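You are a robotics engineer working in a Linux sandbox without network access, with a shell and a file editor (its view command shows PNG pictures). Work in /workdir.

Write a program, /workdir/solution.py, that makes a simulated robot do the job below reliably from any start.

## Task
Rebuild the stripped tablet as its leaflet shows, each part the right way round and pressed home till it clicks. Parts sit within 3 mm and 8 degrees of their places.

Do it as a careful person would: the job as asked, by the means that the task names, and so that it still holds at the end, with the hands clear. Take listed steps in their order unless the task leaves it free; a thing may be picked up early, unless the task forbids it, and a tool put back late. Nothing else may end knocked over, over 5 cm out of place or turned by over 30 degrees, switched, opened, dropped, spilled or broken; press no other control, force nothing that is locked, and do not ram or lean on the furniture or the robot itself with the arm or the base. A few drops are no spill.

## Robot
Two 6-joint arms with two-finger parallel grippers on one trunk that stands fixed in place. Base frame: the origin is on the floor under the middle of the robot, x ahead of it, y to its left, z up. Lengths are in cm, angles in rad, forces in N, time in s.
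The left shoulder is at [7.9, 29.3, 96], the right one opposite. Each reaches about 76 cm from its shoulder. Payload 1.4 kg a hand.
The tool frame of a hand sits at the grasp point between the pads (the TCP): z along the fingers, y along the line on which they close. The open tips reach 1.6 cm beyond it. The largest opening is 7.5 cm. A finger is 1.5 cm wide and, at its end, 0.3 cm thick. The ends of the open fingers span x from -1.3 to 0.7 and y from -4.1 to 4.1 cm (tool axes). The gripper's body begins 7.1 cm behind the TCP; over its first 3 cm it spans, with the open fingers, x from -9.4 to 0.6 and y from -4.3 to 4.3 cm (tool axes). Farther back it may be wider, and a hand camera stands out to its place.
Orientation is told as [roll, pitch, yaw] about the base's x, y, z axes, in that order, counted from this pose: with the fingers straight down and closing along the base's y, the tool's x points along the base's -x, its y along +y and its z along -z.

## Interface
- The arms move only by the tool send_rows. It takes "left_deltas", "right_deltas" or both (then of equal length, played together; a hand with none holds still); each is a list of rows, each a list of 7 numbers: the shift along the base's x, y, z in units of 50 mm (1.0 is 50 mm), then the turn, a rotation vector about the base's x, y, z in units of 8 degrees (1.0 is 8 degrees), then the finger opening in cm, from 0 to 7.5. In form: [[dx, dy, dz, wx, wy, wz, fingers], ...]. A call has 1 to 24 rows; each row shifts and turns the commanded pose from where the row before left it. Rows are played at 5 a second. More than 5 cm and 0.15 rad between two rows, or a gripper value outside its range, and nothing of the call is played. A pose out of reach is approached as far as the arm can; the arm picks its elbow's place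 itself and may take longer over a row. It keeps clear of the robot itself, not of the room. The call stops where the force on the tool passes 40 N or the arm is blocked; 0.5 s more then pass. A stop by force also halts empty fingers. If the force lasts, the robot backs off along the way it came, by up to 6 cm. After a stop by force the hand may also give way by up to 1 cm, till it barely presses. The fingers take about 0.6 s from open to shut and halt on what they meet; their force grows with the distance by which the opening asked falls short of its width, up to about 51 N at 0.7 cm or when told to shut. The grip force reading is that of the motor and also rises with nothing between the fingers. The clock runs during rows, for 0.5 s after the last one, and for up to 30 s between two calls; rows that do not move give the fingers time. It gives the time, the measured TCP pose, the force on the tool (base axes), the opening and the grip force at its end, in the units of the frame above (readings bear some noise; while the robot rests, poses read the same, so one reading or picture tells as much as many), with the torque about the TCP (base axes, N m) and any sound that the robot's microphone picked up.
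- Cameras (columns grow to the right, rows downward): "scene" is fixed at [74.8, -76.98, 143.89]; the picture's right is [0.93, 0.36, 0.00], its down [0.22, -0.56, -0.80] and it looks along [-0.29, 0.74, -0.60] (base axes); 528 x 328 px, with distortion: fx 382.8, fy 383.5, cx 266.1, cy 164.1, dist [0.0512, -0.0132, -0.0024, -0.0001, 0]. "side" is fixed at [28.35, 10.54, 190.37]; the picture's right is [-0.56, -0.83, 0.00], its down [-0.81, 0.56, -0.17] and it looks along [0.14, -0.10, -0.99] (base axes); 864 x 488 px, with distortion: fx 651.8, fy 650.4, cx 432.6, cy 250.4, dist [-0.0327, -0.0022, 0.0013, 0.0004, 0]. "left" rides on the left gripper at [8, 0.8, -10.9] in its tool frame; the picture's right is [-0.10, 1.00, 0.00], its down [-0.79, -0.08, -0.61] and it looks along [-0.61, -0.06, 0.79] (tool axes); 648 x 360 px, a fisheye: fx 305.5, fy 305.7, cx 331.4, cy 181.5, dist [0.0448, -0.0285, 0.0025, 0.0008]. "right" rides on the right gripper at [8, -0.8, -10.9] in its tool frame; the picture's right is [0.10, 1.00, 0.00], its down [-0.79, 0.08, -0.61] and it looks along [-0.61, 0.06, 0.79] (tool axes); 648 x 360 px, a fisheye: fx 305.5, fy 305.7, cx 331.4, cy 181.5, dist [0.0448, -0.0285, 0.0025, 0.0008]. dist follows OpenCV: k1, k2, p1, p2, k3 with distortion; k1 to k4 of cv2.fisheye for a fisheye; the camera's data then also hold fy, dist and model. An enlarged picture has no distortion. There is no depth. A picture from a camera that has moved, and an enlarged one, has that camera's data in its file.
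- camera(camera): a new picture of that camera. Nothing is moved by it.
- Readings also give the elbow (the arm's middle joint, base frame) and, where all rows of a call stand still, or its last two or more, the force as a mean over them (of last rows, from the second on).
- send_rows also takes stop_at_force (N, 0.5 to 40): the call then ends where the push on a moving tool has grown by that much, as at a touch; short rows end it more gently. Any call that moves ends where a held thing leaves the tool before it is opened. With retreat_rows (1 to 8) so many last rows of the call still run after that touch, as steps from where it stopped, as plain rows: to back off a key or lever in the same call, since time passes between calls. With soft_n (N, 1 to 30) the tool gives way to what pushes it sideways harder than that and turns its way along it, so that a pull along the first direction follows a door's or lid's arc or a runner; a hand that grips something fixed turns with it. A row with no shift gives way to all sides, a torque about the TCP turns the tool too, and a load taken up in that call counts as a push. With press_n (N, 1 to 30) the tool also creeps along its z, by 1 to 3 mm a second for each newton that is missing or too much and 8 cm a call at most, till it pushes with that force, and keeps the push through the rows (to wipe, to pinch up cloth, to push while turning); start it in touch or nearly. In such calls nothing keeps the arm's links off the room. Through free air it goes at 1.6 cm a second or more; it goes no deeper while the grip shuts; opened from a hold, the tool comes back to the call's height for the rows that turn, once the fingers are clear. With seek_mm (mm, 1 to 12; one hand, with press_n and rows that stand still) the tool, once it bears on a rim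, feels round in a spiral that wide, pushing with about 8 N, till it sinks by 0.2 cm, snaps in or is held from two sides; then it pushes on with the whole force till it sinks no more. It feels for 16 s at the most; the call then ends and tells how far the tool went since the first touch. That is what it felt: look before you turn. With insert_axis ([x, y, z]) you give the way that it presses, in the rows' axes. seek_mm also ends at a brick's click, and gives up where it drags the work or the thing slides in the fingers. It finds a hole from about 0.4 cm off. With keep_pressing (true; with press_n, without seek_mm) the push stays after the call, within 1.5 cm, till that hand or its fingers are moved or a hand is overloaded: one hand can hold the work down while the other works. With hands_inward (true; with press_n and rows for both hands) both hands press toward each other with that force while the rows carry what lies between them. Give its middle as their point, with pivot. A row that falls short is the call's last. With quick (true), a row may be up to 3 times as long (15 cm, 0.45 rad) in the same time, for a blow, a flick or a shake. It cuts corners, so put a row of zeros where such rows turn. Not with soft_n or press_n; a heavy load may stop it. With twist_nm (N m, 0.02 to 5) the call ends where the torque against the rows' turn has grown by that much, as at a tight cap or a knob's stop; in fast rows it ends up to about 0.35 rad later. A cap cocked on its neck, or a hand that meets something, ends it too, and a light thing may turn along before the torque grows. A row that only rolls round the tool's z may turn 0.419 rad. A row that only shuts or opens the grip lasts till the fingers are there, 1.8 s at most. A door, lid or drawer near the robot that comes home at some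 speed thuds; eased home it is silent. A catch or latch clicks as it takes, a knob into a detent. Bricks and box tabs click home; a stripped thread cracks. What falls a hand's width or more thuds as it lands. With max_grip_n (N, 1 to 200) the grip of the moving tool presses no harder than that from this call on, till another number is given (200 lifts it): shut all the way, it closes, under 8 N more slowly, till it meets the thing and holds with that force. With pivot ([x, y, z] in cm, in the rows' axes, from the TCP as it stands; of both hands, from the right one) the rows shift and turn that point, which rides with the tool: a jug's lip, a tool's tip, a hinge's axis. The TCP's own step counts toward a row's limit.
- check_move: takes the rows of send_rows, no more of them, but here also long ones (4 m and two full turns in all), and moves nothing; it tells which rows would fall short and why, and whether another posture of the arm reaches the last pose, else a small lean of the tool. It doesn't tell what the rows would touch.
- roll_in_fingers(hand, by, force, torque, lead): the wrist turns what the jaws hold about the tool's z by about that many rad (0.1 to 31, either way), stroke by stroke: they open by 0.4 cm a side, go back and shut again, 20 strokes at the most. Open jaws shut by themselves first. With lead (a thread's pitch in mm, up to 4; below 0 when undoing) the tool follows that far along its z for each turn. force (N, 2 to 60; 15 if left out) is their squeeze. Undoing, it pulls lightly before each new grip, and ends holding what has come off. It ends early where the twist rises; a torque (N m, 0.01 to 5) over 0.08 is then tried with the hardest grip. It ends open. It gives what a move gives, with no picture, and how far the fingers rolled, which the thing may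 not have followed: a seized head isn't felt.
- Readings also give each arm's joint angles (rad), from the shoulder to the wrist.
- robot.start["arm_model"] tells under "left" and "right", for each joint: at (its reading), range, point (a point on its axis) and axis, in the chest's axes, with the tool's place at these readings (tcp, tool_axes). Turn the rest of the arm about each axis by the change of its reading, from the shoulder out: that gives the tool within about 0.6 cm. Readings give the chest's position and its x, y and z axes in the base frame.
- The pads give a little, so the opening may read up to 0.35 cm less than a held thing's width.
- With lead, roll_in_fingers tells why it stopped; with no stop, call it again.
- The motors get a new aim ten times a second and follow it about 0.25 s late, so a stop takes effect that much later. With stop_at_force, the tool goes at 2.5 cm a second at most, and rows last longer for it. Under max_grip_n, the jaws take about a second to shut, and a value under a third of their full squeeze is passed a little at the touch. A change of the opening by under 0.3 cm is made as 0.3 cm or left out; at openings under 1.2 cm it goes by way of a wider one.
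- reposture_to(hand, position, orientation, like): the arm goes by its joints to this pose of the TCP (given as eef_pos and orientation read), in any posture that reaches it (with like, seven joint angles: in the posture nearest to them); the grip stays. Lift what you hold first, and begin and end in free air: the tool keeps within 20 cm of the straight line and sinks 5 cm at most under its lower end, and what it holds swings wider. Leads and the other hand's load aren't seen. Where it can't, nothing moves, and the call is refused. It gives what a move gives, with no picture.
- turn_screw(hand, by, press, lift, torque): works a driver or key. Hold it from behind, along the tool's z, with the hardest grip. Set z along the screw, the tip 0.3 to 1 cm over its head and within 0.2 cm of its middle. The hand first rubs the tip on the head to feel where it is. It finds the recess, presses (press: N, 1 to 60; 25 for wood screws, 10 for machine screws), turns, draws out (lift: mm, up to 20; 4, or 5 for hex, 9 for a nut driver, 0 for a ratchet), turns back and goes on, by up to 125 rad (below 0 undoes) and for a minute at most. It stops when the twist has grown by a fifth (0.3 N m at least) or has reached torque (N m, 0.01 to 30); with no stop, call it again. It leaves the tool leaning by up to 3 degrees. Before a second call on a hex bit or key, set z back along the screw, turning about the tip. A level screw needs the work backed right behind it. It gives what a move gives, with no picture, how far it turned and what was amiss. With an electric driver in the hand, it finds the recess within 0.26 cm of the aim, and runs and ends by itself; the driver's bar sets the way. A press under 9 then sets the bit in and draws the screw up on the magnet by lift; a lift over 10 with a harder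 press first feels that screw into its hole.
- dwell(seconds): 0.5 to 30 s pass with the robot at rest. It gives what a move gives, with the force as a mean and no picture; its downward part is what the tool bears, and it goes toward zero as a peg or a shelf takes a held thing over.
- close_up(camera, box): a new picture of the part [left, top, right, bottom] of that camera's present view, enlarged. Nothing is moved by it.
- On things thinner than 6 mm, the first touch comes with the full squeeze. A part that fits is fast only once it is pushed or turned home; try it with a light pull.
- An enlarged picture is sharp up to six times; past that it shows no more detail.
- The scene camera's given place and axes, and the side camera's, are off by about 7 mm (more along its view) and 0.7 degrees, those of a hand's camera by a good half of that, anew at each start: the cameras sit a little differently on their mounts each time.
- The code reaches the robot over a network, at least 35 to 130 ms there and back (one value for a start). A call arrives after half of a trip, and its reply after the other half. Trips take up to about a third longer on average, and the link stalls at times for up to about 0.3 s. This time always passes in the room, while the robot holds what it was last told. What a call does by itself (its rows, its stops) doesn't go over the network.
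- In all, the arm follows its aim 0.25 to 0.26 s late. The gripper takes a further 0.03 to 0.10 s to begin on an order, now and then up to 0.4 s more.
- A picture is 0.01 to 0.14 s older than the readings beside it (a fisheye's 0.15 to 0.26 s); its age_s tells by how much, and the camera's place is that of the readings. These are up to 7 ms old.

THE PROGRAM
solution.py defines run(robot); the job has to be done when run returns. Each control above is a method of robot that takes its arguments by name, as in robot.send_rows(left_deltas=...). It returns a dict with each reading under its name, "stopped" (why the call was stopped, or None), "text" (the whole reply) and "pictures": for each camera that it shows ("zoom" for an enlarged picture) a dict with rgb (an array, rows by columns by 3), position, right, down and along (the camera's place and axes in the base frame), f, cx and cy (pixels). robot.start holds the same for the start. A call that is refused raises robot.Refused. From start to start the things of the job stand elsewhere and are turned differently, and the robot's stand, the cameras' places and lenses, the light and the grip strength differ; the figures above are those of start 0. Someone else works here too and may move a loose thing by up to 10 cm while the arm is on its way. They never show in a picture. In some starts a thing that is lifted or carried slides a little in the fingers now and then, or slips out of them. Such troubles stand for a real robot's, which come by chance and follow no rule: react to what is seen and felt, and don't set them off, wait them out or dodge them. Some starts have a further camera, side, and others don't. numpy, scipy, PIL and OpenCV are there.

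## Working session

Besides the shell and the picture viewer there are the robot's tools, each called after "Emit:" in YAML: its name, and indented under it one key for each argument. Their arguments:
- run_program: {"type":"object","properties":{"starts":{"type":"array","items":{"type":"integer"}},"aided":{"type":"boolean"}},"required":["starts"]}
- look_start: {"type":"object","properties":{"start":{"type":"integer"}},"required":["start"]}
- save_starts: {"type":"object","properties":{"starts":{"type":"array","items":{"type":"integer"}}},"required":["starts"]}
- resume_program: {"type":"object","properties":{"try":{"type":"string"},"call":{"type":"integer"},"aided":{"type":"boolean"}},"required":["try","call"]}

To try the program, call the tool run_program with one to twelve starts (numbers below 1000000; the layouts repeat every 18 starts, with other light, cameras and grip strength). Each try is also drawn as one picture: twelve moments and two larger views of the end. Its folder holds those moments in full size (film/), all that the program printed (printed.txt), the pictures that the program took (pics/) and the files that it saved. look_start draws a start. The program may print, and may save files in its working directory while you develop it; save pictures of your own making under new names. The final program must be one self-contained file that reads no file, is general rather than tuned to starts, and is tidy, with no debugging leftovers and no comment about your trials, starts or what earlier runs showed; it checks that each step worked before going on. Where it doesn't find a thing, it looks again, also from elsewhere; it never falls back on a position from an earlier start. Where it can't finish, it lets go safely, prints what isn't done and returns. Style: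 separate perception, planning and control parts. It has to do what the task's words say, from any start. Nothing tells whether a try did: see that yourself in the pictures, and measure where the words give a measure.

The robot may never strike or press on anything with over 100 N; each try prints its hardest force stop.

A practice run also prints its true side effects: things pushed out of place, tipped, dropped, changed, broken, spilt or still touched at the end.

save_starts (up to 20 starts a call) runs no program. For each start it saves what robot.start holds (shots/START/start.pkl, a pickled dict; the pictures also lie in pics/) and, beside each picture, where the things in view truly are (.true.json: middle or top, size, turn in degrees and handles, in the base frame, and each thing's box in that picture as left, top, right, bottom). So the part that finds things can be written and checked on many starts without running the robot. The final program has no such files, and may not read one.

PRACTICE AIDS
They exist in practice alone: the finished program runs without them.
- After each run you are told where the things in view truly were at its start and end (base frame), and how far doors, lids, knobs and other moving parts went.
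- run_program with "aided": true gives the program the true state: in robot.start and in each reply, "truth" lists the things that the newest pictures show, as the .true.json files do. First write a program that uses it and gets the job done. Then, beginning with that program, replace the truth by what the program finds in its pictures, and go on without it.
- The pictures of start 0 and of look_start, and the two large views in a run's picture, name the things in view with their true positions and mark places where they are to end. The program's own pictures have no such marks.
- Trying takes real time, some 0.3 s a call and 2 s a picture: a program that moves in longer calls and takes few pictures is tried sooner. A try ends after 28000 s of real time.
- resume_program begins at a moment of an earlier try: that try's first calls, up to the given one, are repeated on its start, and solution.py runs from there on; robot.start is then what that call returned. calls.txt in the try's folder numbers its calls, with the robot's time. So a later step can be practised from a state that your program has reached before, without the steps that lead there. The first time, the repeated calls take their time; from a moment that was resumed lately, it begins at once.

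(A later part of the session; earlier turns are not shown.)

```bash
cd /workdir && cat src/20_vision.py
```

```text
# ============================================================================
# Perception
# ============================================================================
# Bodies are (model, pose) pairs. Everything here works in the camera's frame
# unless a camera pose is passed along.

class Picture:
    """A picture with its lens. `hidden` marks pixels that the fingers cover."""

    def __init__(self, data):
        self.rgb = np.asarray(data["rgb"]).astype(np.float32)
        self.shape = self.rgb.shape[:2]
        self.f = np.array([data["f"], data.get("fy", data["f"])], float)
        self.c = np.array([data["cx"], data["cy"]], float)
        self.lens = data.get("model")
        self.dist = np.array(data["dist"], float) if self.lens else None
        axes = np.c_[data["right"], data["down"], data["along"]]
        self.told = pose(data["position"], Rotation.from_matrix(axes).as_matrix())
        self.hidden = np.zeros(self.shape, bool)
        self._levels = {}

    def project(self, points):
        points = np.asarray(points, float)
        xy = points[..., :2] / np.maximum(points[..., 2:], 0.5)
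        r2 = (xy ** 2).sum(-1, keepdims=True)
        if self.lens == "fisheye":
            r = np.sqrt(r2) + 1e-9
            a = np.arctan(r)
            xy = xy * a * np.polyval(np.r_[self.dist[3::-1], 1], np.minimum(a, 1.25) ** 2) / r
        elif self.lens:
            k1, k2, p1, p2, k3 = self.dist
            r2, x, y = np.minimum(r2, 1.5), xy[..., :1], xy[..., 1:]
            xy = xy * np.polyval([k3, k2, k1, 1], r2) + np.concatenate(
                [2 * p1 * x * y + p2 * (r2 + 2 * x * x), p1 * (r2 + 2 * y * y) + 2 * p2 * x * y], -1)
        return xy * self.f + self.c

    def shows(self, uv, margin=0):
        """Which pixels lie in the picture and clear of the fingers."""
        h, w = self.shape
        u, v = uv[..., 0], uv[..., 1]
        inside = (u >= margin) & (v >= margin) & (u < w - 1 - margin) & (v < h - 1 - margin)
        return inside & ~self.hidden[np.clip(v, 0, h - 1).astype(int), np.clip(u, 0, w - 1).astype(int)]

    def blurred(self, scale):
        if scale not in self._levels:
            self._levels[scale] = cv2.GaussianBlur(self.rgb, (0, 0), 0.8 * scale)
        return self._levels[scale]


def sample(image, uv, interpolation=cv2.INTER_LINEAR):
    """The image's values at an array of pixel places."""
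    grid = uv.reshape(len(uv), -1, 2).astype(np.float32)
    out = cv2.remap(image, grid, None, interpolation, borderMode=cv2.BORDER_REPLICATE)
    return out.reshape(uv.shape[:-1] + image.shape[2:])


def render(bodies, project, shape, up, background=MAT):
    """Paint bodies from the lowest up. Returns colours and, per pixel, the
    number of the face that shows: 2 * block for a top, one more for a side."""
    colours = np.empty(shape + (3,), np.float32)
    colours[:] = background
    faces = np.full(shape, -1, np.float32)
    firsts = np.cumsum([0] + [len(model.blocks) for model, _ in bodies])

    def paint(uv, colour, face):
        outline = np.round(np.clip(uv, -4000, 4000) * 16).astype(np.int32)
        cv2.fillConvexPoly(colours, outline, colour, shift=4)
        cv2.fillConvexPoly(faces, outline, float(face), shift=4)

    heights = [up @ T[:3, 3] + (model.low[2] if model.low[2] < 0 else 0) for model, T in bodies]
    for k in np.argsort(heights, kind="stable"):
        model, T = bodies[k]
        for index, b in enumerate(model.blocks, firsts[k]):
            n = len(b.outline)
            points = apply(T, np.c_[np.r_[b.outline, b.foot], np.repeat([b.z1, b.z0], n)])
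            if points[:, 2].max() < 1:
                continue
            uv = project(points)
            if (uv.max(0) < 0).any() or (uv.min(0) > shape[::-1]).any():
                continue
            if b.z1 > b.z0:
                hull = cv2.convexHull(uv.astype(np.float32))[:, 0]
                paint(hull, tuple(0.55 * v for v in b.colour), 2 * index + 1)
            paint(uv[:n], b.colour, 2 * index)
    return colours, faces


Edges = namedtuple("Edges", "points normals places strength body")
Fit = namedtuple("Fit", "pose score count covariance shares")


def find_edges(picture, group, context, scale, reach):
    """Where the picture shows the edges that the group's bodies should make.

    For each visible edge point, up to three places along its normal (as
    normal . pixel) at which the colour changes in the expected way."""
    up = group[0][1][:3, 2]
    shape = tuple(int(np.ceil(n / scale)) for n in picture.shape)
    colours, faces = render(group + context, lambda p: picture.project(p) / scale, shape, up)
    parts, first = [], 0
    for k, (model, T) in enumerate(group):
        per_point = 0.1 * picture.f[0] / max(np.linalg.norm(T[:3, 3]), 8.0)
        every = slice(None, None, max(1, int(round(3.5 * scale / per_point))))
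        parts.append(np.c_[apply(T, model.points[every]), model.tangents[every] @ T[:3, :3].T,
                           2 * (first + model.owner[every]) + model.lower[every], model.shiny[every],
                           np.full(len(model.points[every]), k)])
        first += len(model.blocks)
    rows = np.vstack(parts)
    uv = picture.project(rows[:, :3])
    keep = (rows[:, 2] > 2) & picture.shows(uv, 2 * scale)
    rows, uv = rows[keep], uv[keep]
    if len(rows) < 4:
        return None
    along = unit(picture.project(rows[:, :3] + 0.01 * rows[:, 3:6]) - uv)
    normals = np.c_[-along[:, 1], along[:, 0]]
    probe = uv[:, None] / scale + normals[:, None] * np.array([-1.2, 1.9])[:, None]
    face, colour = sample(faces, probe, cv2.INTER_NEAREST), sample(colours, probe, cv2.INTER_NEAREST)
    change = colour[:, 1] - colour[:, 0]
    contrast = np.linalg.norm(change, axis=1)
    any_sign = (face[:, 1] < 0) | (rows[:, 7] > 0)
    own = (face[:, 0] == rows[:, 6]) | (face[:, 0] == rows[:, 6] + 1) & (rows[:, 6] % 2 == 0)
    keep = own & (face[:, 1] != face[:, 0]) & (any_sign | (contrast > 38))
    keep &= picture.shows(uv + 3 * scale * normals) & picture.shows(uv - 3 * scale * normals)
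    if keep.sum() < 4:
        return None
    rows, uv, along, normals, change, any_sign = (a[keep] for a in (rows, uv, along, normals, change, any_sign))

    offsets = np.arange(-reach - 2, reach + 3) * scale
    grid = (uv[:, None, None] + normals[:, None, None] * offsets[:, None, None]
            + along[:, None, None] * (np.array([-1.3, 0, 1.3]) * scale)[:, None])
    profile = sample(picture.blurred(scale), grid).mean(2)
    slope = profile[:, 2:] - profile[:, :-2]
    size = np.linalg.norm(slope, axis=2)
    agree = (slope * unit(change)[:, None]).sum(2)
    response = np.where(any_sign[:, None], size, np.maximum(agree, 0))
    left, mid, right = response[:, :-2], response[:, 1:-1], response[:, 2:]
    peak = (mid > left) & (mid >= right) & (mid > 9) & (mid > 0.55 * size[:, 1:-1])
    peak &= mid > 0.25 * mid.max(1, keepdims=True)
    shift = 0.5 * (left - right) / np.minimum(left - 2 * mid + right, -1e-6)
    best = np.argsort(-mid * peak, axis=1)[:, :3]
    places = np.take_along_axis(offsets[2:-2] + shift * scale, best, 1) + (uv * normals).sum(1)[:, None]
    strength = np.take_along_axis(np.minimum(mid / 30, 1) * peak, best, 1)
    return Edges(rows[:, :3], normals, places, strength, rows[:, 8].astype(int))


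def fit(picture, group, pivot, sigma, context=(), slack=0.3, start=None):
    """Move a rigid group of bodies till its edges lie on the picture's.

    The group's poses are given relative to the frame `pivot`, whose expected
    pose in the camera's frame is known to `sigma` (three shifts and three
    turns in that frame). `slack` is how far off the first guess may look, in
    cm. The result holds the fitted pivot, the share of edges that matched (in
    all and per body), their number and the remaining uncertainty."""
    T = pivot if start is None else start
    prior = np.diag(1 / np.square(sigma))
    pixels = slack * picture.f[0] / np.linalg.norm((T @ group[0][1])[:3, 3])
    scales = [s for s in (8, 4, 2) if pixels > 3 * s]
    stages = [(s, 7, 4.0) for s in scales] + [(1, 7, 3.0), (1, 4, 1.2)]
    for scale, reach, width in stages:
        edges = find_edges(picture, [(m, T @ P) for m, P in group], list(context), scale, reach)
        if edges is None:
            return Fit(T, 0.0, 0, np.diag(np.square(sigma)), np.zeros(len(group)))
        local = apply(inv(T), edges.points)
        for tolerance in np.geomspace(width, 0.9, 6) * scale:
            points = apply(T, local)
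            uv = picture.project(points)
            gaps = edges.places - (uv * edges.normals).sum(1)[:, None]
            weights = edges.strength / (1 + (gaps / tolerance) ** 2) ** 2
            choice = weights.argmax(1)[:, None]
            gap, weight = np.take_along_axis(gaps, choice, 1)[:, 0], np.take_along_axis(weights, choice, 1)[:, 0]
            pull = np.stack([((picture.project(points + 0.01 * axis) - uv) * edges.normals).sum(1) / 0.01
                             for axis in T[:3, :3].T], 1)
            J = np.c_[pull, np.cross(local, pull)]
            weight = weight / (1.5 * scale) ** 2
            information = J.T @ (J * weight[:, None]) + prior
            T = T @ step(np.linalg.solve(information, J.T @ (weight * gap) - prior @ unstep(inv(pivot) @ T)))
    hit = ((np.abs(gaps) < 1.5) & (edges.strength > 0)).any(1)
    shares = np.array([hit[edges.body == k].mean() if (edges.body == k).sum() > 5 else np.nan
                       for k in range(len(group))])
    return Fit(T, hit.mean(), int(hit.sum()), np.linalg.inv(information), shares)


def edge_field(rgb, floor):
    """Colour gradients of about unit length, with hue weighed above brightness."""
    log = np.log(cv2.GaussianBlur(rgb, (0, 0), 1.0) + 25)
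    channels = cv2.transform(log, np.array([[0.33, 0.34, 0.33], [1.4, -1.4, 0], [0.6, 0.6, -1.2]]))
    gx, gy = (cv2.Sobel(channels, cv2.CV_32F, dx, 1 - dx, scale=1 / 8) for dx in (1, 0))
    size = np.sqrt((gx ** 2 + gy ** 2).sum(2, keepdims=True) + floor ** 2)
    return gx / size, gy / size


def search(picture, camera, group, centre, reach, yaws, density, backgrounds=(MAT,), count=3):
    """Likely poses of a level group within `reach` of `centre` (its frame's
    place in the base frame), best first, as (score, pose)."""
    radius = max(model.radius + np.linalg.norm(P[:2, 3]) for model, P in group) + 3 / density
    model, P = group[0]
    plane = centre[2] + P[2, 3] + model.blocks[0].z1
    eye, view = camera[:3, 3], inv(camera)
    half, span = int(radius * density) + 1, int(reach * density) + 1
    axis = np.arange(-half - span, half + span + 1) / density
    ground = np.stack(np.broadcast_arrays(centre[0] + axis[:, None], centre[1] + axis, plane), -1)
    points = apply(view, ground)
    uv = picture.project(points)
    seen = picture.shows(uv) & (points[..., 2] > 2)
    if not seen.any():
        return []
    shrink = picture.f[0] / np.median(np.linalg.norm(points[seen], axis=1)) / density
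    top = sample(picture.blurred(max(1, int(0.5 * shrink))), uv)
    seen = cv2.erode(seen.astype(np.float32), np.ones((5, 5)))
    field = [g * seen[..., None] for g in edge_field(top, 0.025)]

    def onto_plane(points):
        rays = points @ camera[:3, :3].T
        spot = eye[:2] + rays[:, :2] * (plane - eye[2]) / np.minimum(rays[:, 2:], -0.1)
        return ((spot - centre[:2]) * density + half)[:, ::-1] * 2 + 0.5

    found = []
    for yaw, background in itertools.product(yaws, backgrounds):
        T = view @ flat(*centre, yaw)
        size = 2 * half + 1
        colours, _ = render([(m, T @ P) for m, P in group], onto_plane, (2 * size, 2 * size), T[:3, 2], background)
        template = edge_field(cv2.resize(colours, (size, size), interpolation=cv2.INTER_AREA), 0.04)
        energy = sum((g ** 2).sum(2) for g in template)
        match = sum(cv2.matchTemplate(a, b, cv2.TM_CCORR) for a, b in zip(field, template))
        match /= cv2.matchTemplate(seen, energy, cv2.TM_CCORR) + 0.25 * energy.sum()
        for _ in range(count):
            i, j = np.unravel_index(match.argmax(), match.shape)
            found.append((1.25 * match[i, j], flat(centre[0] + (i - span) / density,
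                                                   centre[1] + (j - span) / density, centre[2], yaw)))
            cv2.circle(match, (int(j), int(i)), int(0.4 * half) + 1, -1.0, -1)
    found.sort(key=lambda item: -item[0])
    distinct = []
    for score, T in found:
        if all(np.linalg.norm(T[:2, 3] - U[:2, 3]) > 0.4 * radius or abs(wrap(yaw_of(T) - yaw_of(U))) > 0.6
               for _, U in distinct):
            distinct.append((score, T))
    return distinct[:count]


def likeness(picture, model, T):
    """How well the colours on a body's top match the picture's, from 0 to 1."""
    _, faces = render([(model, T)], picture.project, picture.shape, T[:3, 2])
    faces[picture.hidden] = -1
    ratios, areas = [], []
    for colour in sorted({b.colour for b in model.blocks}):
        tops = [2 * k for k, b in enumerate(model.blocks) if b.colour == colour]
        pixels = picture.rgb[np.isin(faces, tops)]
        if len(pixels) >= 12:
            ratios.append(np.log((np.median(pixels, 0) + 30) / np.add(colour, 30)))
            areas.append(len(pixels))
    if not ratios:
        return 0.0
    ratios, weights = np.array(ratios), np.power(areas, 0.25)
    light = ratios.mean(1)
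    tint = np.linalg.norm(ratios - light[:, None], axis=1)
    light -= np.clip(np.average(light, weights=weights), -0.35, 0.35)
    return float(np.exp(-np.average((tint / 0.3) ** 2 + (light / 0.5) ** 2, weights=weights)))


# The hand's frame has the tool's axes and lies midway between the fingertips,
# at the corner that faces the camera. FINGER holds one finger's corners in it.
HAND = pose((0.5, 0, 1.6))
FINGER_END = 0.95       # width of a finger's flat end
FINGER_ROUNDING = 0.11  # how far that end lies beyond the outline that the camera sees
FINGER = np.array([(x, y, z) for z, near, far, thick in ((0.05, 0.06, -1.0, 0.33), (-8.7, 0.3, -9.9, 2.5))
                   for x in (near, far) for y in (-0.04, thick)])
PALM = np.array(list(itertools.product((0.3, -10.0), (-6.5, 6.5), (-8.5, -12.0))))


def hide_hand(picture, mount, width):
    """Mark what the fingers and the palm cover, for a camera at `mount` in the hand."""
    mask = np.zeros(picture.shape, np.uint8)
    for corners in ((FINGER + (0, width / 2, 0)) * (1, side, 1) for side in (-1, 1)):
        paint_hull(mask, picture, apply(inv(mount), corners))
    paint_hull(mask, picture, apply(inv(mount), PALM))
    picture.hidden = cv2.dilate(mask, np.ones((5, 5))) > 0


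def paint_hull(mask, picture, corners):
    share = np.linspace(0, 1, 5)[:, None, None, None]
    points = (share * corners[:, None] + (1 - share) * corners).reshape(-1, 3)
    uv = np.clip(picture.project(points), -3000, 3000).astype(np.int32)
    cv2.fillConvexPoly(mask, cv2.convexHull(uv), 1)


def find_fingertips(pictures, mount, width):
    """The camera's true place in the hand, from pictures of the open fingers over
    different ground: only the fingers are dark in all of them. None if they don't show."""
    picture = pictures[0]
    bright = cv2.GaussianBlur(np.max([p.rgb[..., 1] for p in pictures], 0), (0, 0), 0.7)
    rays = []
    for side in (-1, 1):
        tip = picture.project(apply(inv(mount), (0, side * width / 2, 0)))
        for reach, up in ((90, 1), (40, 4)):
            corner = tip.round().astype(int) - reach
            patch = cv2.getRectSubPix(bright, (2 * reach + 1,) * 2, (corner + reach).tolist())
            patch = cv2.resize(patch, None, fx=up, fy=up, interpolation=cv2.INTER_CUBIC)
            low, high = np.percentile(patch, (2, 60))
            _, labels = cv2.connectedComponents((patch < (low + high) / 2).astype(np.uint8))
            if high < 1.5 * low or not labels[-1].any():
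                return None
            finger = labels == np.bincount(labels[-1][labels[-1] > 0]).argmax()
            top = np.flatnonzero(finger.any(1))[0]
            rows = np.arange(top + 7 * up, top + 21 * up)
            if top == 0 or rows[-1] >= len(finger):
                return None
            inner = [np.flatnonzero(finger[row])[0 if side > 0 else -1] - 0.5 * side for row in rows]
            tip = np.array([np.polyval(np.polyfit(rows, inner, 1), top) + 0.5, top]) / up - 0.5 + corner
        rays.append(mount[:3, :3] @ np.r_[(tip - picture.c) / picture.f, 1])
    depths = np.linalg.lstsq(np.c_[-rays[0], rays[1]], (0, width, 0), rcond=None)[0]
    place = -(depths[0] * rays[0] + depths[1] * rays[1]) / 2 - (0, 0, FINGER_ROUNDING)
    skew = np.linalg.norm(depths[1] * rays[1] - depths[0] * rays[0] - (0, width, 0))
    return pose(place, mount[:3, :3]) if np.linalg.norm(place - mount[:3, 3]) < 2.5 and skew < 0.15 else None


class Anchor:
    """The frame of something that mostly stays put: a first guess of its pose, and
    how far off that may be, which grows whenever the thing may have been pushed."""

    SIGMA = np.array((1.5, 1.5, 0.1, 0.001, 0.001, 0.05))

    def __init__(self, guess):
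        self.pose, self.variance = guess, 1.0

    def jolt(self, distance):
        self.variance += (distance / self.SIGMA[0]) ** 2


class Belief:
    """How far a hand truly lies from where its motors read it.

    A Gaussian process over the sightings of anchors: steady offsets of the joints,
    the hand and the base, a part that changes with posture, a part that drifts
    from look to look, and the error of each anchor's own guess."""

    JOINT, HAND, BASE = (0.01, 0.01, 0.015, 0.02, 0.02, 0.04), (0.4,) * 3 + (0.04,) * 3, (0.3,) * 3 + (0.005,) * 3
    POSTURE, DRIFT = np.repeat([0.3, 0.008], 3), np.repeat([0.08, 0.004], 3)
    MEMORY = 60

    def __init__(self, chain):
        self.chain, self.sightings, self.looks = chain, [], 0

    def _describe(self, q, anchor):
        hand = self.chain.forward(q) @ HAND
        steady = np.hstack([self.chain.jacobian(q) * self.JOINT,
                            np.kron(np.eye(2), hand[:3, :3]) * self.HAND, np.diag(self.BASE)])
        own = np.eye(6)
        own[:3, 3:] = np.cross(np.eye(3), hand[:3, 3] - anchor.pose[:3, 3]).T
        return q, self.looks, anchor, anchor.variance, steady, own * anchor.SIGMA

    def _kernel(self, these, those):
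        q, t, anchor, variance, steady, own = zip(*these)
        q2, t2, anchor2, variance2, steady2, own2 = zip(*those)
        distance = np.linalg.norm(np.array(q)[:, None] - np.array(q2), axis=2)
        later = np.abs(np.subtract.outer(t, t2))
        same = np.array([[a is b for b in anchor2] for a in anchor]) * np.minimum.outer(variance, variance2)
        return (np.vstack(steady) @ np.vstack(steady2).T
                + np.kron(same, np.ones((6, 6))) * (np.vstack(own) @ np.vstack(own2).T)
                + np.kron(np.exp(-distance ** 2 / 0.5), np.diag(self.POSTURE ** 2))
                + np.kron(np.exp(-later / 3 - distance / 0.4), np.diag(self.DRIFT ** 2)))

    def note(self, q, anchor, hand, covariance):
        """At the joint angles q the hand was seen at `hand`, taking the anchor's guess as true."""
        self.looks += 1
        read = self.chain.forward(q) @ HAND
        error = np.r_[hand[:3, 3] - read[:3, 3], rotvec(hand[:3, :3] @ read[:3, :3].T)]
        if len(self.sightings) >= self.MEMORY:
            angles = np.array([s[0][0] for s in self.sightings])
            gaps = np.linalg.norm(angles[:, None] - angles, axis=2) + np.tril(np.full((len(angles),) * 2, 9.0))
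            del self.sightings[gaps[:-10].min(1).argmin()]
        self.sightings.append((self._describe(q, anchor), error, covariance))
        inputs, errors, noises = zip(*self.sightings)
        self.precision = np.linalg.inv(self._kernel(inputs, inputs) + block_diag(*noises))
        self.weights = self.precision @ np.concatenate(errors)

    def knows(self, anchor):
        return any(inputs[2] is anchor for inputs, _, _ in self.sightings)

    def error(self, q, anchor):
        if not self.sightings:
            return np.zeros(6)
        return self._kernel([self._describe(q, anchor)], [s[0] for s in self.sightings]) @ self.weights

    def doubt(self, q, anchor):
        """The standard deviation that is left in the error."""
        this = [self._describe(q, anchor)]
        covariance = self._kernel(this, this)
        if self.sightings:
            cross = self._kernel(this, [s[0] for s in self.sightings])
            covariance -= cross @ self.precision @ cross.T
        return np.sqrt(np.abs(np.diag(covariance)) + self.DRIFT ** 2)

    def hand(self, q, anchor):
        error, read = self.error(q, anchor), self.chain.forward(q) @ HAND
        return pose(read[:3, 3] + error[:3], turn(error[3:]) @ read[:3, :3])

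    def tool(self, hand, anchor, rounds=3, q=None):
        """The tool pose that the motors read when the hand is at a pose, or that they
        would read if the error stayed as it is at the angles q."""
        tool = hand @ inv(HAND)
        for _ in range(rounds if q is None else 1):
            error = self.error(self.chain.inverse(tool)[0] if q is None else q, anchor)
            tool = pose(hand[:3, 3] - error[:3], turn(-error[3:]) @ hand[:3, :3]) @ inv(HAND)
        return tool

    def joints(self, hand, anchor):
        return self.chain.solve(self.tool(hand, anchor))
```

```bash
cd /workdir && cat src/25_scene.py src/30_kinematics.py src/35_planner.py
```

```text
def spread(model):
    """The search's pixels per cm and step of yaw that suit a model's size."""
    density = np.clip(12 / np.sqrt(model.radius), 2.0, 12.0)
    return density, 2.2 / (model.radius * density)


def misfit(model, A, B):
    """How far a model's corners lie from each other at two poses, along B's x or y at the most."""
    return np.abs(apply(inv(B) @ A, model.corners) - model.corners)[:, :2].max()


class Thing:
    """A model at a pose in an anchor's frame; while a hand holds it, in that hand's frame."""

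    def __init__(self, kind, anchor, local=np.eye(4), firm=True):
        self.kind, self.model = kind, MODELS[kind]
        self.anchor, self.local, self.holder = anchor, local, None
        self.grasped = None     # its pose in the hand when it was taken, or after it last slid
        self.firm = firm        # it lies level at a known height
        self.fixed = False      # it has clicked home
        self.lost = False       # it has to be looked for, starting where it was

    @property
    def pose(self):
        return self.anchor.pose @ self.local

    @property
    def riding(self):
        """Whether it lies firmly on the shell or the tray that carries its anchor."""
        return self.firm and not self.holder and self.local[2, 3] > -0.1

    def rest(self, anchor, T, firm):
        self.anchor, self.local, self.holder = anchor, inv(anchor.pose) @ T, None
        self.firm, self.lost = firm, False


class Scene:
    """Everything found so far, kept up to date from the hands' pictures."""

    def __init__(self):
        self.things, self.bases = [], {}

    def add(self, *arguments):
        self.things.append(Thing(*arguments))
        return self.things[-1]

    def add_base(self, name, T):
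        """The shell, or a tray with the parts that belong on its pedestals."""
        self.bases[name] = self.add(name, Anchor(T))
        for kind, x, y in TRAYS.get(name, []):
            if kind != "battery":
                self.add(kind, self.bases[name].anchor, flat(x, y, PEDESTAL))

    def move_anchor(self, anchor, T):
        """The shell or a tray has been moved, with what is on it; held things go by the new place too."""
        moved = Anchor(levelled(T, anchor.pose[2, 3]))
        for thing in self.things:
            if thing.anchor is anchor and (thing.riding or thing.holder):
                thing.anchor = moved

    def nearest_anchor(self, T):
        def distance(base):
            return np.linalg.norm(np.maximum(np.abs((inv(base.pose) @ T)[:2, 3]) - base.model.size[:2] / 2, 0))
        return min(self.bases.values(), key=distance).anchor

    def lying(self, skip=()):
        return [t for t in self.things if not t.holder and not t.lost and t not in skip]

    def ground(self, points, skip=()):
        """The height of whatever is topmost at each point, the mat at the least."""
        heights = np.full(len(points), MAT_TOP)
        for thing in self.lying(skip):
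            T = thing.pose
            if np.linalg.norm(points[:, :2] - T[:2, 3], axis=1).min() < thing.model.radius + 0.5:
                local = apply(inv(T), points)
                heights = np.maximum(heights, points[:, 2] + thing.model.height(local) - local[:, 2])
        return heights

    def under(self, model, T, skip=(), margin=0.0):
        """The ground's heights over a model's footprint, widened by a margin."""
        x, y = (np.linspace(-half, half, int(half / 0.2) + 3) for half in model.size[:2] / 2 + margin)
        return self.ground(apply(T, np.stack(np.broadcast_arrays(x[:, None], y, 0), -1).reshape(-1, 3)), skip)

    # -- looking

    def bodies(self, arm, camera, skip):
        """The known things but those to skip, in the camera's frame."""
        held = [(t.model, inv(arm.mount) @ t.local) for t in self.things if arm and t.holder is arm and t not in skip]
        return held + [(t.model, inv(camera) @ t.pose) for t in self.lying(skip)]

    def sight(self, arm, picture, anchor, skip=(), reach=0.0):
        """Tell the arm where it is from the things that ride on an anchor, searching for them
        within `reach` if need be. False if they don't show."""
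        members = [t for t in self.lying(skip) if t.anchor is anchor and t.riding]
        if not members:
            return False
        believed, doubt = arm.hand(anchor), arm.belief.doubt(arm.q, anchor)
        camera, pivot = believed @ arm.mount, flat(*believed[:3, 3])
        group = [(t.model, inv(pivot) @ t.pose) for t in members]
        context = self.bodies(arm, camera, members)

        def guesses():
            yield inv(camera) @ pivot
            yaws = yaw_of(anchor.pose) + np.linspace(-0.32, 0.32, 9)
            for rise in (0, 1.2, -1.2, 2.4, -2.4) if reach else ():
                centre = anchor.pose[:3, 3] + (0, 0, rise)
                for _, T in search(picture, camera, [(t.model, t.local) for t in members], centre, reach, yaws, 3, count=2):
                    yield inv(camera) @ T @ inv(anchor.pose) @ pivot

        best = fit(picture, group, inv(camera) @ pivot, 2 * doubt, context, 0.5)
        if best.score < 0.78 and (best.count > 200 * best.score or doubt[0] > 0.8):
            for guess in guesses():
                rough = fit(picture, group, guess, (2, 2, 2, 0.1, 0.1, 0.1), context, 1.4)
                result = fit(picture, group, guess, (2, 2, 2, 0.1, 0.1, 0.1), context, 0.3, rough.pose)
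                if result.score > max(0.55, best.score) and result.count > max(250, best.count):
                    best = result
                if best.score > 0.62:
                    break
        TRACE("sight", arm, picture, [(m, best.pose @ P) for m, P in group], context, best)  # DEV
        if best.score < 0.55 or best.count < 100 or best.score * best.count < 95:
            return False
        hand = pivot @ inv(best.pose) @ inv(arm.mount)
        jump = apart(hand, believed)
        LOG("   JUMP", unstep(inv(believed) @ hand), doubt) if jump > 3 * doubt[:2].max() else 0  # DEV
        if arm.belief.knows(anchor) and jump > 2.5:
            self.move_anchor(anchor, believed @ inv(hand) @ anchor.pose)
            raise Setback("the shell or a tray has moved")
        if jump > 3 * doubt[:2].max():
            anchor.jolt(jump)
        arm.belief.note(arm.q, anchor, hand, 4 * best.covariance + np.diag(np.repeat([0.005, 0.0005], 3) ** 2))
        return True

    def measure(self, arm, picture, thing, expected, sigma, slack):
        """Fit a thing that is expected at a pose in its anchor's frame, or in the hand that
        holds it. The result's pose is in that same frame."""
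        camera = arm.camera(thing.anchor)
        frame = inv(arm.mount) if thing.holder is arm else inv(camera) @ thing.anchor.pose
        context = self.bodies(arm, camera, [thing])
        result = fit(picture, [(thing.model, np.eye(4))], frame @ expected, sigma, context, slack)
        TRACE("measure " + thing.kind, arm, picture, [(thing.model, result.pose)], context, result)  # DEV
        quality = result.score * min(1.0, result.count / 25, 3 * likeness(picture, thing.model, result.pose))
        return result._replace(pose=inv(frame) @ result.pose, score=quality)

    def hunt(self, picture, camera, thing, centre, reach):
        """Where a lost thing may be within reach of a place, the likeliest first, as (quality, pose)."""
        kind, model = thing.kind, thing.model
        density, stride = spread(model)
        yaws = np.linspace(-np.pi, np.pi, int(2 * np.pi / stride), endpoint=False)
        group, eye, found = [(model, np.eye(4))], camera[:3, 3], []
        middle = np.r_[centre[:2], MAT_TOP + 0.5]
        for _, rough in search(picture, camera, group, middle, reach, yaws, density, (MAT, GREY), 8):
            ray = rough[:3, 3] - eye
            places = [pose(eye + ray * (z - eye[2]) / ray[2], rough[:3, :3]) for z in MAT_TOP + np.arange(0, 2.1, 0.2)]
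            guess = next((T for T in places if T[2, 3] > np.percentile(self.under(model, T), 75) - 0.12), places[-1])
            result = max((fit(picture, group, inv(camera) @ guess @ flat(0, 0, 0, flip), (1, 1, 0.25, 0.07, 0.07, 0.2),
                              slack=2 / density) for flip in (0, np.pi)), key=lambda r: r.score * r.count)
            T = camera @ result.pose
            quality = result.score * min(1.0, result.count / 40) * likeness(picture, model, result.pose) ** 0.5
            TRACE("hunt %s q=%.2f" % (kind, quality), None, picture, [(model, result.pose)], [], result) if quality > 0.3 else 0  # DEV
            known = any(apart(t.pose, T) < max(2.0, 0.6 * model.radius) and t.kind == kind for t in self.lying())
            if quality > 0.4 and not known and tilt_of(T) < 0.6:
                period = SYMMETRY.get(kind, 2 * np.pi)
                twist = period * np.round(wrap(yaw_of(thing.pose) - yaw_of(T)) / period)
                found.append((quality, T @ flat(0, 0, 0, twist)))
        return sorted(found, key=lambda item: -item[0])


# ============================================================================
# Planning
# ============================================================================

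JOINTS = [0, 1, 3, 4, 5, 6]     # the six real joints among the seven readings
DOWN = np.diag([-1.0, 1.0, -1.0])   # the tool's axes with the fingers straight down
OPEN = 7.5                      # the fingers' widest opening
STIFFNESS = np.array([8000, 8000, 8000, 1000, 1000, 1000.0])    # of the joints, in N cm per radian
SIGHT_LINE = np.array([-0.41, 0, 0.91])     # through the middle of the close view, in the hand's axes


class Chain:
    """One arm: a turning base, three joints in its plane, and two at the wrist."""

    def __init__(self, start, side):
        model = start["arm_model"][side]
        chest = pose(start["chest position"], np.array(start["chest axes"]).T)
        self.limits = np.array(model["range"])[JOINTS]
        self.points = apply(chest, np.array(model["point"])[JOINTS])
        self.axes = unit(np.array(model["axis"])[JOINTS] @ chest[:3, :3].T)
        self.tool = chest @ pose(model["tcp"], Rotation.from_matrix(np.array(model["tool_axes"]).T).as_matrix())
        self.tool, self.points, self.axes = self.frames(-np.array(model["at"])[JOINTS])
        self.wrist = np.array([self.points[5, 0], self.points[4, 1], self.points[4, 2]])

    def frames(self, q):
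        """The tool's pose and every joint's point and axis at the angles q."""
        T, points, axes = np.eye(4), [], []
        for point, axis, angle in zip(self.points, self.axes, q):
            points.append(apply(T, point))
            axes.append(T[:3, :3] @ axis)
            R = turn(axis * angle)
            T = T @ pose(point - R @ point, R)
        return T @ self.tool, np.array(points), np.array(axes)

    def forward(self, q):
        return self.frames(q)[0]

    def jacobian(self, q):
        """Shift of the TCP and turn of the tool (base axes) per radian of each joint."""
        T, points, axes = self.frames(q)
        return np.vstack([np.cross(axes, T[:3, 3] - points).T, axes.T])

    def lever(self, q, point):
        """Shift of a point that rides with the tool, per radian of each joint."""
        _, points, axes = self.frames(q)
        return np.cross(axes, point - points).T

    def inverse(self, T):
        """Joint angles for a tool pose, and the room left to the nearest limit:
        cm of stretch, or tenths of a radian at a joint. Below zero it is out of reach."""
        base, shoulder, elbow, forearm = self.points[:4]
        wrist = apply(T @ inv(self.tool), self.wrist)
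        azimuth = np.arctan2(wrist[1] - base[1], wrist[0] - base[0])
        plane = turn((0, 0, -azimuth))
        z = plane @ T[:3, 2]
        lean = np.arctan2(z[0], z[2]) % (2 * np.pi)
        span = (plane @ (wrist - base) + base - shoulder
                - (self.wrist[2] - forearm[2]) * np.array([np.sin(lean), 0, np.cos(lean)]))[[0, 2]]
        upper, lower = (elbow - shoulder)[[0, 2]], (forearm - elbow)[[0, 2]]
        a, b, c = (np.linalg.norm(v) for v in (upper, lower, span))
        bend = np.arccos(np.clip((c * c - a * a - b * b) / (2 * a * b), -1, 1))
        q = np.zeros(6)
        q[0] = azimuth * self.axes[0, 2]
        q[1] = np.arctan2(*span) - np.arctan2(b * np.sin(bend), a + b * np.cos(bend))
        q[2] = bend - np.arctan2(*lower)
        q[3] = lean - q[1] - q[2]
        q[4] = np.arccos(np.clip(z[1] * self.tool[1, 2], -1, 1))
        R = turn((0, 0, azimuth)) @ turn((0, lean, 0)) @ turn(self.axes[4] * q[4])
        q[5] = rotvec(R.T @ T[:3, :3] @ self.tool[:3, :3].T) @ self.axes[5]
        margins = np.minimum(q - self.limits[:, 0], self.limits[:, 1] - q)
        return q, min(a + b - c, 10 * margins.min())

    def solve(self, T):
        """Joint angles that match a pose within reach exactly."""
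        q = self.inverse(T)[0]
        for _ in range(2):
            now = self.forward(q)
            error = np.r_[T[:3, 3] - now[:3, 3], rotvec(T[:3, :3] @ now[:3, :3].T)]
            q = q + np.clip(np.linalg.lstsq(self.jacobian(q), error, rcond=1e-5)[0], -0.01, 0.01)
        return q


def leaning(yaw, pitch, spin=0.0):
    """The hand's axes with the fingers leaning by `pitch` towards the direction `yaw`."""
    return turn((0, 0, yaw)) @ turn((0, -pitch, 0)) @ DOWN @ turn((0, 0, spin))


def self_clearance(tool):
    """How far the hand's camera stays from the robot's shoulders and platform."""
    x, y, z = apply(tool, CAMERA)
    return min(np.hypot(x - 6, abs(y) - 30) - 13, max(x - 20.5, z - 92))


Grip = namedtuple("Grip", "cost hand width")    # the hand's pose in the part's frame
Hold = namedtuple("Hold", "cost arm grip pose opening")     # a grip on a part at a pose
Poke = namedtuple("Poke", "cost arm hand tip")  # closed fingers; `tip` is their lowest point in the hand

CAMERA = (8.0, 0, -10.9)        # in the tool's frame
FINGER_THICKNESS = 0.35
BULK = np.array([(x, side * y, z) for side in (-1, 1) for x, y, z in (
    (0.3, 4.3, -8.7), (-9.9, 4.3, -8.7), (2, 6.5, -12), (-6, 6.5, -12), (11.3, 2.5, -10.2), (11.3, 0.5, -10.2))])
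BLADE = np.array([(x, 0, -depth) for depth in (0, 0.4, 1.0, 2.5)
                  for x in np.linspace(0, -FINGER_END - 1.02 * depth, 4)])


def grips(kind):
    """Every way of taking a part from above, the handiest first."""
    handling = HANDLING[kind]
    size = handling.size or MODELS[kind].size[:2]
    found = []
    for quarter, degrees in itertools.product(range(4), (0, 10, 20, 28, 34, 38, -10, -20, -30)):
        length, width = size[quarter % 2], size[1 - quarter % 2]
        if width > OPEN - 1:
            continue
        pitch, yaw = np.radians(degrees), quarter * np.pi / 2
        back = np.interp(degrees, (-30, -20, 0, 10, 20, 35), (0.9, 0.85, 0.5, 0.4, 0.25, 0.08))
        height = np.mean(handling.tips) + FINGER_END * max(0, -np.sin(pitch))
        for offset in (length / 2 - 1) * np.array((0, -0.5, 0.5, -1, 1) if length > 3.4 else (0,)):
            cost = np.interp(degrees, (-30, -10, 0, 10, 20, 28, 38), (3.5, 1.0, 0.1, 0, 0.4, 1.2, 3.0))
            cost += 0.35 * abs(offset) + 0.5 * (width > length + 1)
            hand = pose(turn((0, 0, yaw)) @ (offset - back, 0, height), leaning(yaw, pitch))
            found.append(Grip(cost, hand, width))
    return sorted(found, key=lambda grip: grip.cost)


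class Planner:
    """Chooses hands, grips and resting places by what they cost in reach and room."""

    HANDOVER = 5.0      # the cost of laying a part down on the way

    def __init__(self, scene, arms):
        self.scene, self.arms = scene, arms

    def stance(self, arm, hand, anchor, skip=()):
        """What it costs an arm to hold its hand at a pose; None if it can't."""
        if arm.chain.inverse(hand @ inv(HAND))[1] < -3:
            return None
        tool = arm.belief.tool(hand, anchor, 1)
        q, room = arm.chain.inverse(tool)
        if room < 0.55 or arm.chain.inverse(lifted(tool, 5))[1] < 0.3 or self_clearance(tool) < 0:
            return None
        bulk = apply(hand, BULK)
        if (bulk[:, 2] - self.scene.ground(bulk, skip)).min() < 0.35:
            return None
        return 1.2 * max(0, 2.5 - room) + 2 * max(0, abs(q[4] - np.pi / 2) - 0.6) + 0.15 * abs(q[5])

    def finger_room(self, thing, hand, width, floor):
        """How far each finger can stand off a part before it meets something that rises above its floor."""
        offsets = np.arange(0.06, 1.7, 0.12)
        points = np.array([BLADE + (0, side * (width / 2 + offset), 0) for offset in offsets for side in (-1, 1)])
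        points = apply(hand, points.reshape(-1, 3))
        ground = self.scene.ground(points, [thing])
        depth = np.where(ground > floor + 0.03, ground - points[:, 2], 0).reshape(len(offsets), -1).max(1)
        return np.r_[offsets[depth > 0.1], 1.8][0] - 0.06 - FINGER_THICKNESS

    def hold(self, arm, thing, grip, T, anchor, picking):
        """The hold of a grip on a thing at the pose T; None if the arm can't get there."""
        cost = self.stance(arm, T @ grip.hand, anchor, [thing])
        if cost is None:
            return None
        room = self.finger_room(thing, T @ grip.hand, grip.width, T[2, 3])
        gap = np.clip(room - 0.2, 0.3, 1.0) if picking else 0.25
        cost += 2 * max(0, (0.9 if picking else 0.6) - room) + 25 * max(0, (0.35 if picking else 0.2) - room)
        return Hold(cost, arm, grip, T, min(OPEN, grip.width + 2 * gap))

    def holds(self, thing, T, anchor, picking, options=None):
        options = options or itertools.product(self.arms, grips(thing.kind))
        return [h for h in (self.hold(arm, thing, grip, T, anchor, picking) for arm, grip in options) if h]

    def landing(self, thing, start, goal, anchor):
        """The best hold with which a grip ends at the goal. A part that is out of
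        level reach is put down on its near edge and let fall flat."""
        options = []
        for roll in (0, 0.05, 0.1, 0.15, 0.2, 0.25, 0.3, 0.36):
            drop = start.grip.width * np.sin(roll)
            for side in (-1, 1) if roll else (1,):
                across = unit(start.grip.hand[:3, 1] * (1, 1, 0)) * side
                edge = pose(-across * start.grip.width / 2)
                T = goal @ edge @ pose(rot=turn(np.cross(across, (0, 0, roll)))) @ inv(edge)
                end = self.hold(start.arm, thing, start.grip, T, anchor, False)
                if end:
                    options.append(end._replace(cost=end.cost + 6 * drop + 12 * roll))
            if options and (not roll or len(options) > 2) or thing.kind != "main board":
                break
        return min(options, key=lambda h: h.cost, default=None)

    def resting_places(self, thing, off_shell):
        """Level, free places to lay a thing down for a while, with their anchors."""
        shell, model, places = self.scene.bases["shell"], thing.model, []
        if thing.kind == "cover":
            for name, yaw in itertools.product(TRAYS, np.radians(np.arange(0, 360, 30))):
                tray = self.scene.bases[name]
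                T = tray.pose @ flat(0, 0, 0, yaw)
                places.append((levelled(T, self.scene.under(model, T, [thing]).max() - 0.7), tray.anchor))
            return places
        spots = [(x, y) for x in range(-20, 21, 4) for y in (-12.5, 12.5)]
        spots += [(x, y) for x in (-17, 17) for y in (-8, -4, 0, 4)]
        spots += [] if off_shell else [(x, -1.2) for x in (-4, 0, 4)]
        for (x, y), yaw in itertools.product(spots, np.radians(np.arange(0, 360, 45))):
            T = shell.pose @ flat(x, y, 0, yaw)
            if np.abs(apply(flat(x, y, 0, yaw), model.corners)[:, 1]).max() < 16.5:
                heights = self.scene.under(model, T, [thing], 0.7)
                if np.ptp(heights) < 0.05:
                    places.append((levelled(T, heights.max()), shell.anchor))
        return places

    def route(self, thing, goal, held=None, aside=False):
        """The next leg of a thing's way to the goal as (hold at its start, hold at its end,
        the end's anchor, whether that is the goal); None if no hand can take it."""
        shell = self.scene.bases["shell"].anchor
        starts = [held] if held else self.holds(thing, thing.pose, thing.anchor, True)
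        starts = sorted((s._replace(cost=s.cost + s.grip.cost) for s in starts), key=lambda h: h.cost)
        best, bound = None, np.inf
        for start in () if aside else starts:
            end = self.landing(thing, start, goal, shell) if start.cost < bound else None
            if end and start.cost + end.cost < bound:
                best, bound = (start, end, shell, True), start.cost + end.cost
        if not starts or bound < starts[0].cost + self.HANDOVER + 2:
            return best
        lasts = [self.landing(thing, Hold(0, arm, grip, None, None), goal, shell)
                 for arm, grip in itertools.product(self.arms, grips(thing.kind))]
        lasts = sorted((h._replace(cost=h.cost + h.grip.cost) for h in lasts if h), key=lambda h: h.cost)
        for T, anchor in self.resting_places(thing, aside or thing.kind == "battery"):
            if not held and apart(T, thing.pose) < 3 and abs(wrap(yaw_of(T) - yaw_of(thing.pose))) < 0.4:
                continue
            onward = self.cheapest(thing, lasts, T, anchor, True, 20)
            rest = onward[0] if onward else 25 + 4 * abs(wrap(yaw_of(T) - yaw_of(goal))) + 0.2 * T[0, 3]
            rest += self.HANDOVER + 0.03 * apart(T, goal)
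            first = self.cheapest(thing, starts, T, anchor, False, bound - rest)
            if first:
                best, bound = (*first[1:], anchor, False), first[0] + rest
        return best

    def cheapest(self, thing, holds, T, anchor, picking, bound):
        """Of holds sorted by cost, the one whose grip also does best at T, as (cost, it, its hold at T)."""
        best = None
        for hold in holds:
            if hold.cost >= bound:
                break
            other = self.hold(hold.arm, thing, hold.grip, T, anchor, picking)
            if other and hold.cost + other.cost < bound:
                bound = hold.cost + other.cost
                best = bound, hold, other
        return best

    def poke(self, thing, point, force, prefer=None):
        """The best way to put closed fingers on a point of a thing and push down; None if there is none."""
        options = []
        for arm, degrees, swing, spin in itertools.product(
                self.arms, (0, 10, 20, 28, 34, 40, 46, 52), (0, -0.4, 0.4), np.radians(np.arange(-90, 91, 30))):
            outward = point - arm.chain.points[0]
            R = leaning(np.arctan2(outward[1], outward[0]) + swing, np.radians(degrees), spin)
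            ends = np.array([(x, y, 0) for x in (0, -FINGER_END) for y in (-0.33, 0.33)])
            tip = np.average(ends, 0, np.exp(-ends @ R[2] / 0.05))
            hand = pose(point - R @ tip, R)
            cost = (degrees / 20) ** 2 + abs(swing) + 0.4 * abs(spin) + 0.04 * np.hypot(*outward[:2])
            options.append(Poke(cost + 1.5 * (arm is not prefer), arm, hand, tip))
        best = None
        for option in sorted(options, key=lambda o: o.cost):
            if best and option.cost >= best.cost:
                break
            cost = self.stance(option.arm, option.hand, thing.anchor)
            if cost is None:
                continue
            chain = option.arm.chain
            q = chain.inverse(option.arm.belief.tool(option.hand, thing.anchor, 1))[0]
            aim = chain.forward(q - force * chain.lever(q, point)[2] / STIFFNESS)
            blade = apply(option.hand, np.vstack([BLADE + (0, y, 0) for y in (-0.5, 0.5)]))
            cost += option.cost + 10 * max(0, (self.scene.ground(blade, [thing]) - blade[:, 2]).max() + 0.05)
            cost += max(0, -self_clearance(aim)) + 5 * max(0, -chain.inverse(aim)[1])
            if best is None or cost < best.cost:
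                best = option._replace(cost=cost)
        return best

    def vantage(self, point, anchor, distance, arms=None, heading=None):
        """An arm and a hand pose from which a point shows in the middle of the close view."""
        best = None
        for arm, degrees, yaw, extra in itertools.product(
                arms or self.arms, (0, -12, 12, 24), np.radians(np.arange(-120, 121, 20)), (0, 6, 14)):
            cost = abs(degrees) / 12 + extra / 4 + 3 * abs(wrap(yaw - heading) if heading is not None else 0)
            cost += 0.02 * np.linalg.norm(point[:2] - arm.chain.points[0, :2]) + 0.5 * arm.parked
            if best and cost >= best[0]:
                continue
            R = leaning(yaw, np.radians(degrees))
            hand = pose(point - R @ (arm.mount[:3, 3] + (distance + extra) * SIGHT_LINE), R)
            stance = self.stance(arm, hand, anchor)
            if stance is not None and (best is None or cost + stance < best[0]):
                best = cost + stance, arm, hand
        return best and best[1:]
```

```bash
cd /workdir && cat src/40_arm.py
```

```text
# ============================================================================
# Control
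# ============================================================================

PLAY = np.array([0.010, 0.028, 0.015, 0.019, 0.019, 0.014])     # how far a sliding joint trails its aim
BACKLASH = np.array([0.0027, 0, 0, 0, 0, 0])                    # how far a link may stay behind its motor
SHOULDER = np.eye(6)[1]                                         # the joint that raises and lowers the arm
CLOSE_VIEW = [200, 10, 460, 200]                                # the fingertips and what lies round them


class Arm:
    """One arm, steered joint by joint so that each joint's friction can be made up for."""

    def __init__(self, robot, side):
        self.robot, self.side = robot, side
        self.chain = Chain(robot.start, side)
        self.belief = Belief(self.chain)
        self.q = None
        self.read(robot.start)
        self.command, self.aim, self.opening = self.tool, self.q, OPEN
        self.mount = inv(self.tool @ HAND) @ Picture(robot.start["pictures"][side]).told
        self.play = np.array([PLAY, PLAY])      # going up, going down
        self.parked, self.clicks = False, 0

    # -- readings

    def read(self, reply):
        """Joint angles, sharpened by the finer reading of the tool's pose."""
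        q, position, angles, self.width = (np.array(reply[f"{self.side}_{name}"], float)
                                           for name in ("joint angles", "eef_pos", "orientation", "width"))
        q, R = q[JOINTS], Rotation.from_euler("xyz", angles).as_matrix() @ DOWN
        now, scale = self.chain.forward(q), np.repeat([0.1, 1.0], 3)
        error = np.r_[position - now[:3, 3], rotvec(R @ now[:3, :3].T)] * scale
        J = self.chain.jacobian(q) * scale[:, None]
        q = q + np.linalg.solve(J.T @ J + np.eye(6), J.T @ error)
        self.q = q if self.q is None else np.clip(self.q, q - BACKLASH, q + BACKLASH)
        self.tool = self.chain.forward(self.q)

    def hand(self, anchor):
        return self.belief.hand(self.q, anchor)

    def camera(self, anchor):
        return self.hand(anchor) @ self.mount

    def picture(self, view=CLOSE_VIEW):
        picture = Picture(self.robot.close_up(camera=self.side, box=view)["pictures"]["zoom"])
        hide_hand(picture, self.mount, self.width)
        return picture

    def lever(self, anchor, point):
        """Shift of a point (in the hand's frame) per radian of each joint."""
        wrist = apply(inv(self.chain.tool @ HAND), self.chain.wrist)
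        reach = self.hand(anchor)[:3, :3] @ (point - wrist)
        return self.chain.lever(self.q, apply(self.tool @ HAND, wrist) + reach)

    # -- raw motion

    def play_rows(self, rows, **options):
        """Returns what cut the rows short, if anything did."""
        reply = self.robot.send_rows(**{f"{self.side}_deltas": rows}, **options)
        self.read(reply)
        lines = reply["text"].splitlines()
        self.clicks += sum("heard" in line and ("snap" in line or "click" in line) for line in lines)
        [LOG("   HEARD", line) for line in lines if "heard" in line]  # DEV
        return reply["stopped"] or next((line for line in lines if "out of reach" in line), None)

    def send(self, aims, **options):
        """Play joint aims, one a row."""
        rows, stride = [], 2.95 if options.get("quick") else 0.98
        for aim in aims:
            T = self.chain.forward(aim)
            shift, spin = T[:3, 3] - self.command[:3, 3], rotvec(T[:3, :3] @ self.command[:3, :3].T)
            count = int(max(np.linalg.norm(shift) / 5, np.linalg.norm(spin) / 0.15) / stride) + 1
            rows += [(np.r_[shift / 5, np.degrees(spin) / 8] / count).tolist() + [self.opening]] * count
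            self.command = T
        self.aim = aims[-1]
        before = self.q  # DEV
        for first in range(0, len(rows), 24):
            trouble = self.play_rows(rows[first:first + 24], **options)
            if trouble:
                self.recover()
                raise Setback(trouble)
        MOTION(self, before, aims)  # DEV

    def recover(self):
        """After a stop the command is lost: draw back and set it anew."""
        for _ in range(3):
            outward = (self.tool[:3, 3] - self.chain.points[0]) * (1, 1, 0)
            away = unit(unit(outward) * np.clip((38 - np.linalg.norm(outward)) / 25, -0.6, 0.6) + (0, 0, 1))
            self.play_rows([[*(0.25 * away).tolist(), 0, 0, 0, self.opening]] * 4)
            if self.reposture(pose(away) @ self.tool):
                return
        self.command = self.tool

    def reposture(self, T):
        """Go to a tool pose in one swing; this also tells where the command stands."""
        angles = Rotation.from_matrix(T[:3, :3] @ DOWN).as_euler("xyz")
        try:
            reply = self.robot.reposture_to(hand=self.side, position=T[:3, 3].tolist(), orientation=angles.tolist())
        except self.robot.Refused:
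            return False
        self.read(reply)
        self.command, self.aim = T, self.chain.solve(T)
        return not reply["stopped"]

    def fingers(self, opening, **options):
        self.opening = float(np.clip(opening, 0, OPEN))
        self.send([self.aim], **options)

    # -- motion that makes up for friction

    def lead(self, direction):
        """How far the aim must run ahead of joints that are to move that way, or to stay."""
        return np.where(direction > 0, self.play[0], np.where(direction < 0, -self.play[1], (self.play[0] - self.play[1]) / 2))

    def rest(self):
        """The aim at which no joint is urged either way."""
        return self.q + self.lead(np.zeros(6))

    def follow(self, path, load=None):
        """Move through joint angles, one a row, and come to rest at the last.
        `load` is added to the aims; without one the move also measures the friction."""
        path = np.array([self.q, *path])
        direction, aims, run = np.zeros(6), [], np.zeros(6)
        for k in range(1, len(path)):
            ahead = path[min(k + 2, len(path) - 1)] - path[k - 1]
            turning = np.where(np.abs(ahead) > 0.003, np.sign(ahead), direction)
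            run = np.where(turning == direction, run, 0) + np.abs(path[k] - path[k - 1])
            direction = turning
            aims.append(path[k] + self.lead(direction) + (0 if load is None else load))
        self.send(aims + aims[-1:])
        if load is None:
            self.learn(direction * (run > 0.015))

    def learn(self, direction):
        """Take note of how far the joints that have just slid freely stay behind their aims."""
        lag = np.clip((self.aim - self.q) * direction, 0.2 * PLAY, 2.5 * PLAY)
        for row, way in enumerate((1, -1)):
            self.play[row] += np.where(direction == way, 0.35 * (lag - self.play[row]), 0)

    def line(self, start, end, pace):
        """Joint angles from start to end, eased, with the tool's height changing evenly
        and its camera clear of the robot."""
        A, B = self.chain.forward(start), self.chain.forward(end)
        length = max(np.linalg.norm(B[:3, 3] - A[:3, 3]) / pace, np.abs(end - start).max() / 0.11)
        path = []
        for share in np.linspace(0, 1, int(1.25 * length) + 3)[1:-1]:
            share = 0.5 * share + 0.25 * (1 - np.cos(np.pi * share))
            T = self.chain.forward(start + share * (end - start))
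            T[2, 3] = A[2, 3] + share * (B[2, 3] - A[2, 3])
            T[:2, 3] += unit(T[:2, 3] - self.chain.points[0, :2]) * max(0, -1 - self_clearance(T))
            path.append(self.chain.inverse(T)[0])
        return path + [end]

    def glide(self, goal, pace=1.5, load=None):
        self.follow(self.line(self.q, goal, pace), load)

    def travel(self, above, goal):
        """Straight up to one posture and across to another."""
        rise = self.line(self.q, above, 2.0) if np.abs(above - self.q).max() > 0.004 else []
        self.follow(rise + self.line(above, goal, 4.0))

    def nudge(self, steps):
        """Turn stuck wrist joints by a few milliradians with short pulses."""
        if np.abs(steps).max() > 0.024:
            steps = steps * (np.abs(steps) > 0.008)
            return self.follow([self.q + steps / 2, self.q + steps])
        way, count = np.sign(steps) * (np.abs(steps) > 0.0008), int(np.abs(steps).max() / 0.008) + 1
        self.send([self.q + self.lead(way) + way * (0.007 + 2.8 * np.abs(steps) / count), self.rest()] * count)

    def sink(self, depth, touching=False):
        """Lower the tool (or raise it) by the shoulder alone, while friction holds the other joints.
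        Unless it may be touching something, it goes on till it has got there."""
        rate = -self.chain.jacobian(self.q)[2, 1]
        goal, way = self.q[1] + depth / rate, np.sign(depth / rate) * SHOULDER
        for _ in range(1 if touching else 4):
            start, run = self.q + self.lead(way), (goal - self.q[1]) * SHOULDER
            start += way * max(0, way @ (self.aim - start))
            before, count = self.q, int(abs(run[1] * rate) / 0.35) + 2
            self.send([start + run * min(1, k / count) for k in range(1, count + 2)])
            if not touching and way @ (self.q - before) > 0.004:
                self.learn(way)
            if (goal - self.q[1]) * way[1] * abs(rate) < 0.12 + 0.15 * abs(depth):
                break

    def ramp(self, aim, count):
        self.send([self.aim + (aim - self.aim) * min(1, k / count) for k in range(1, count + 2)])
```

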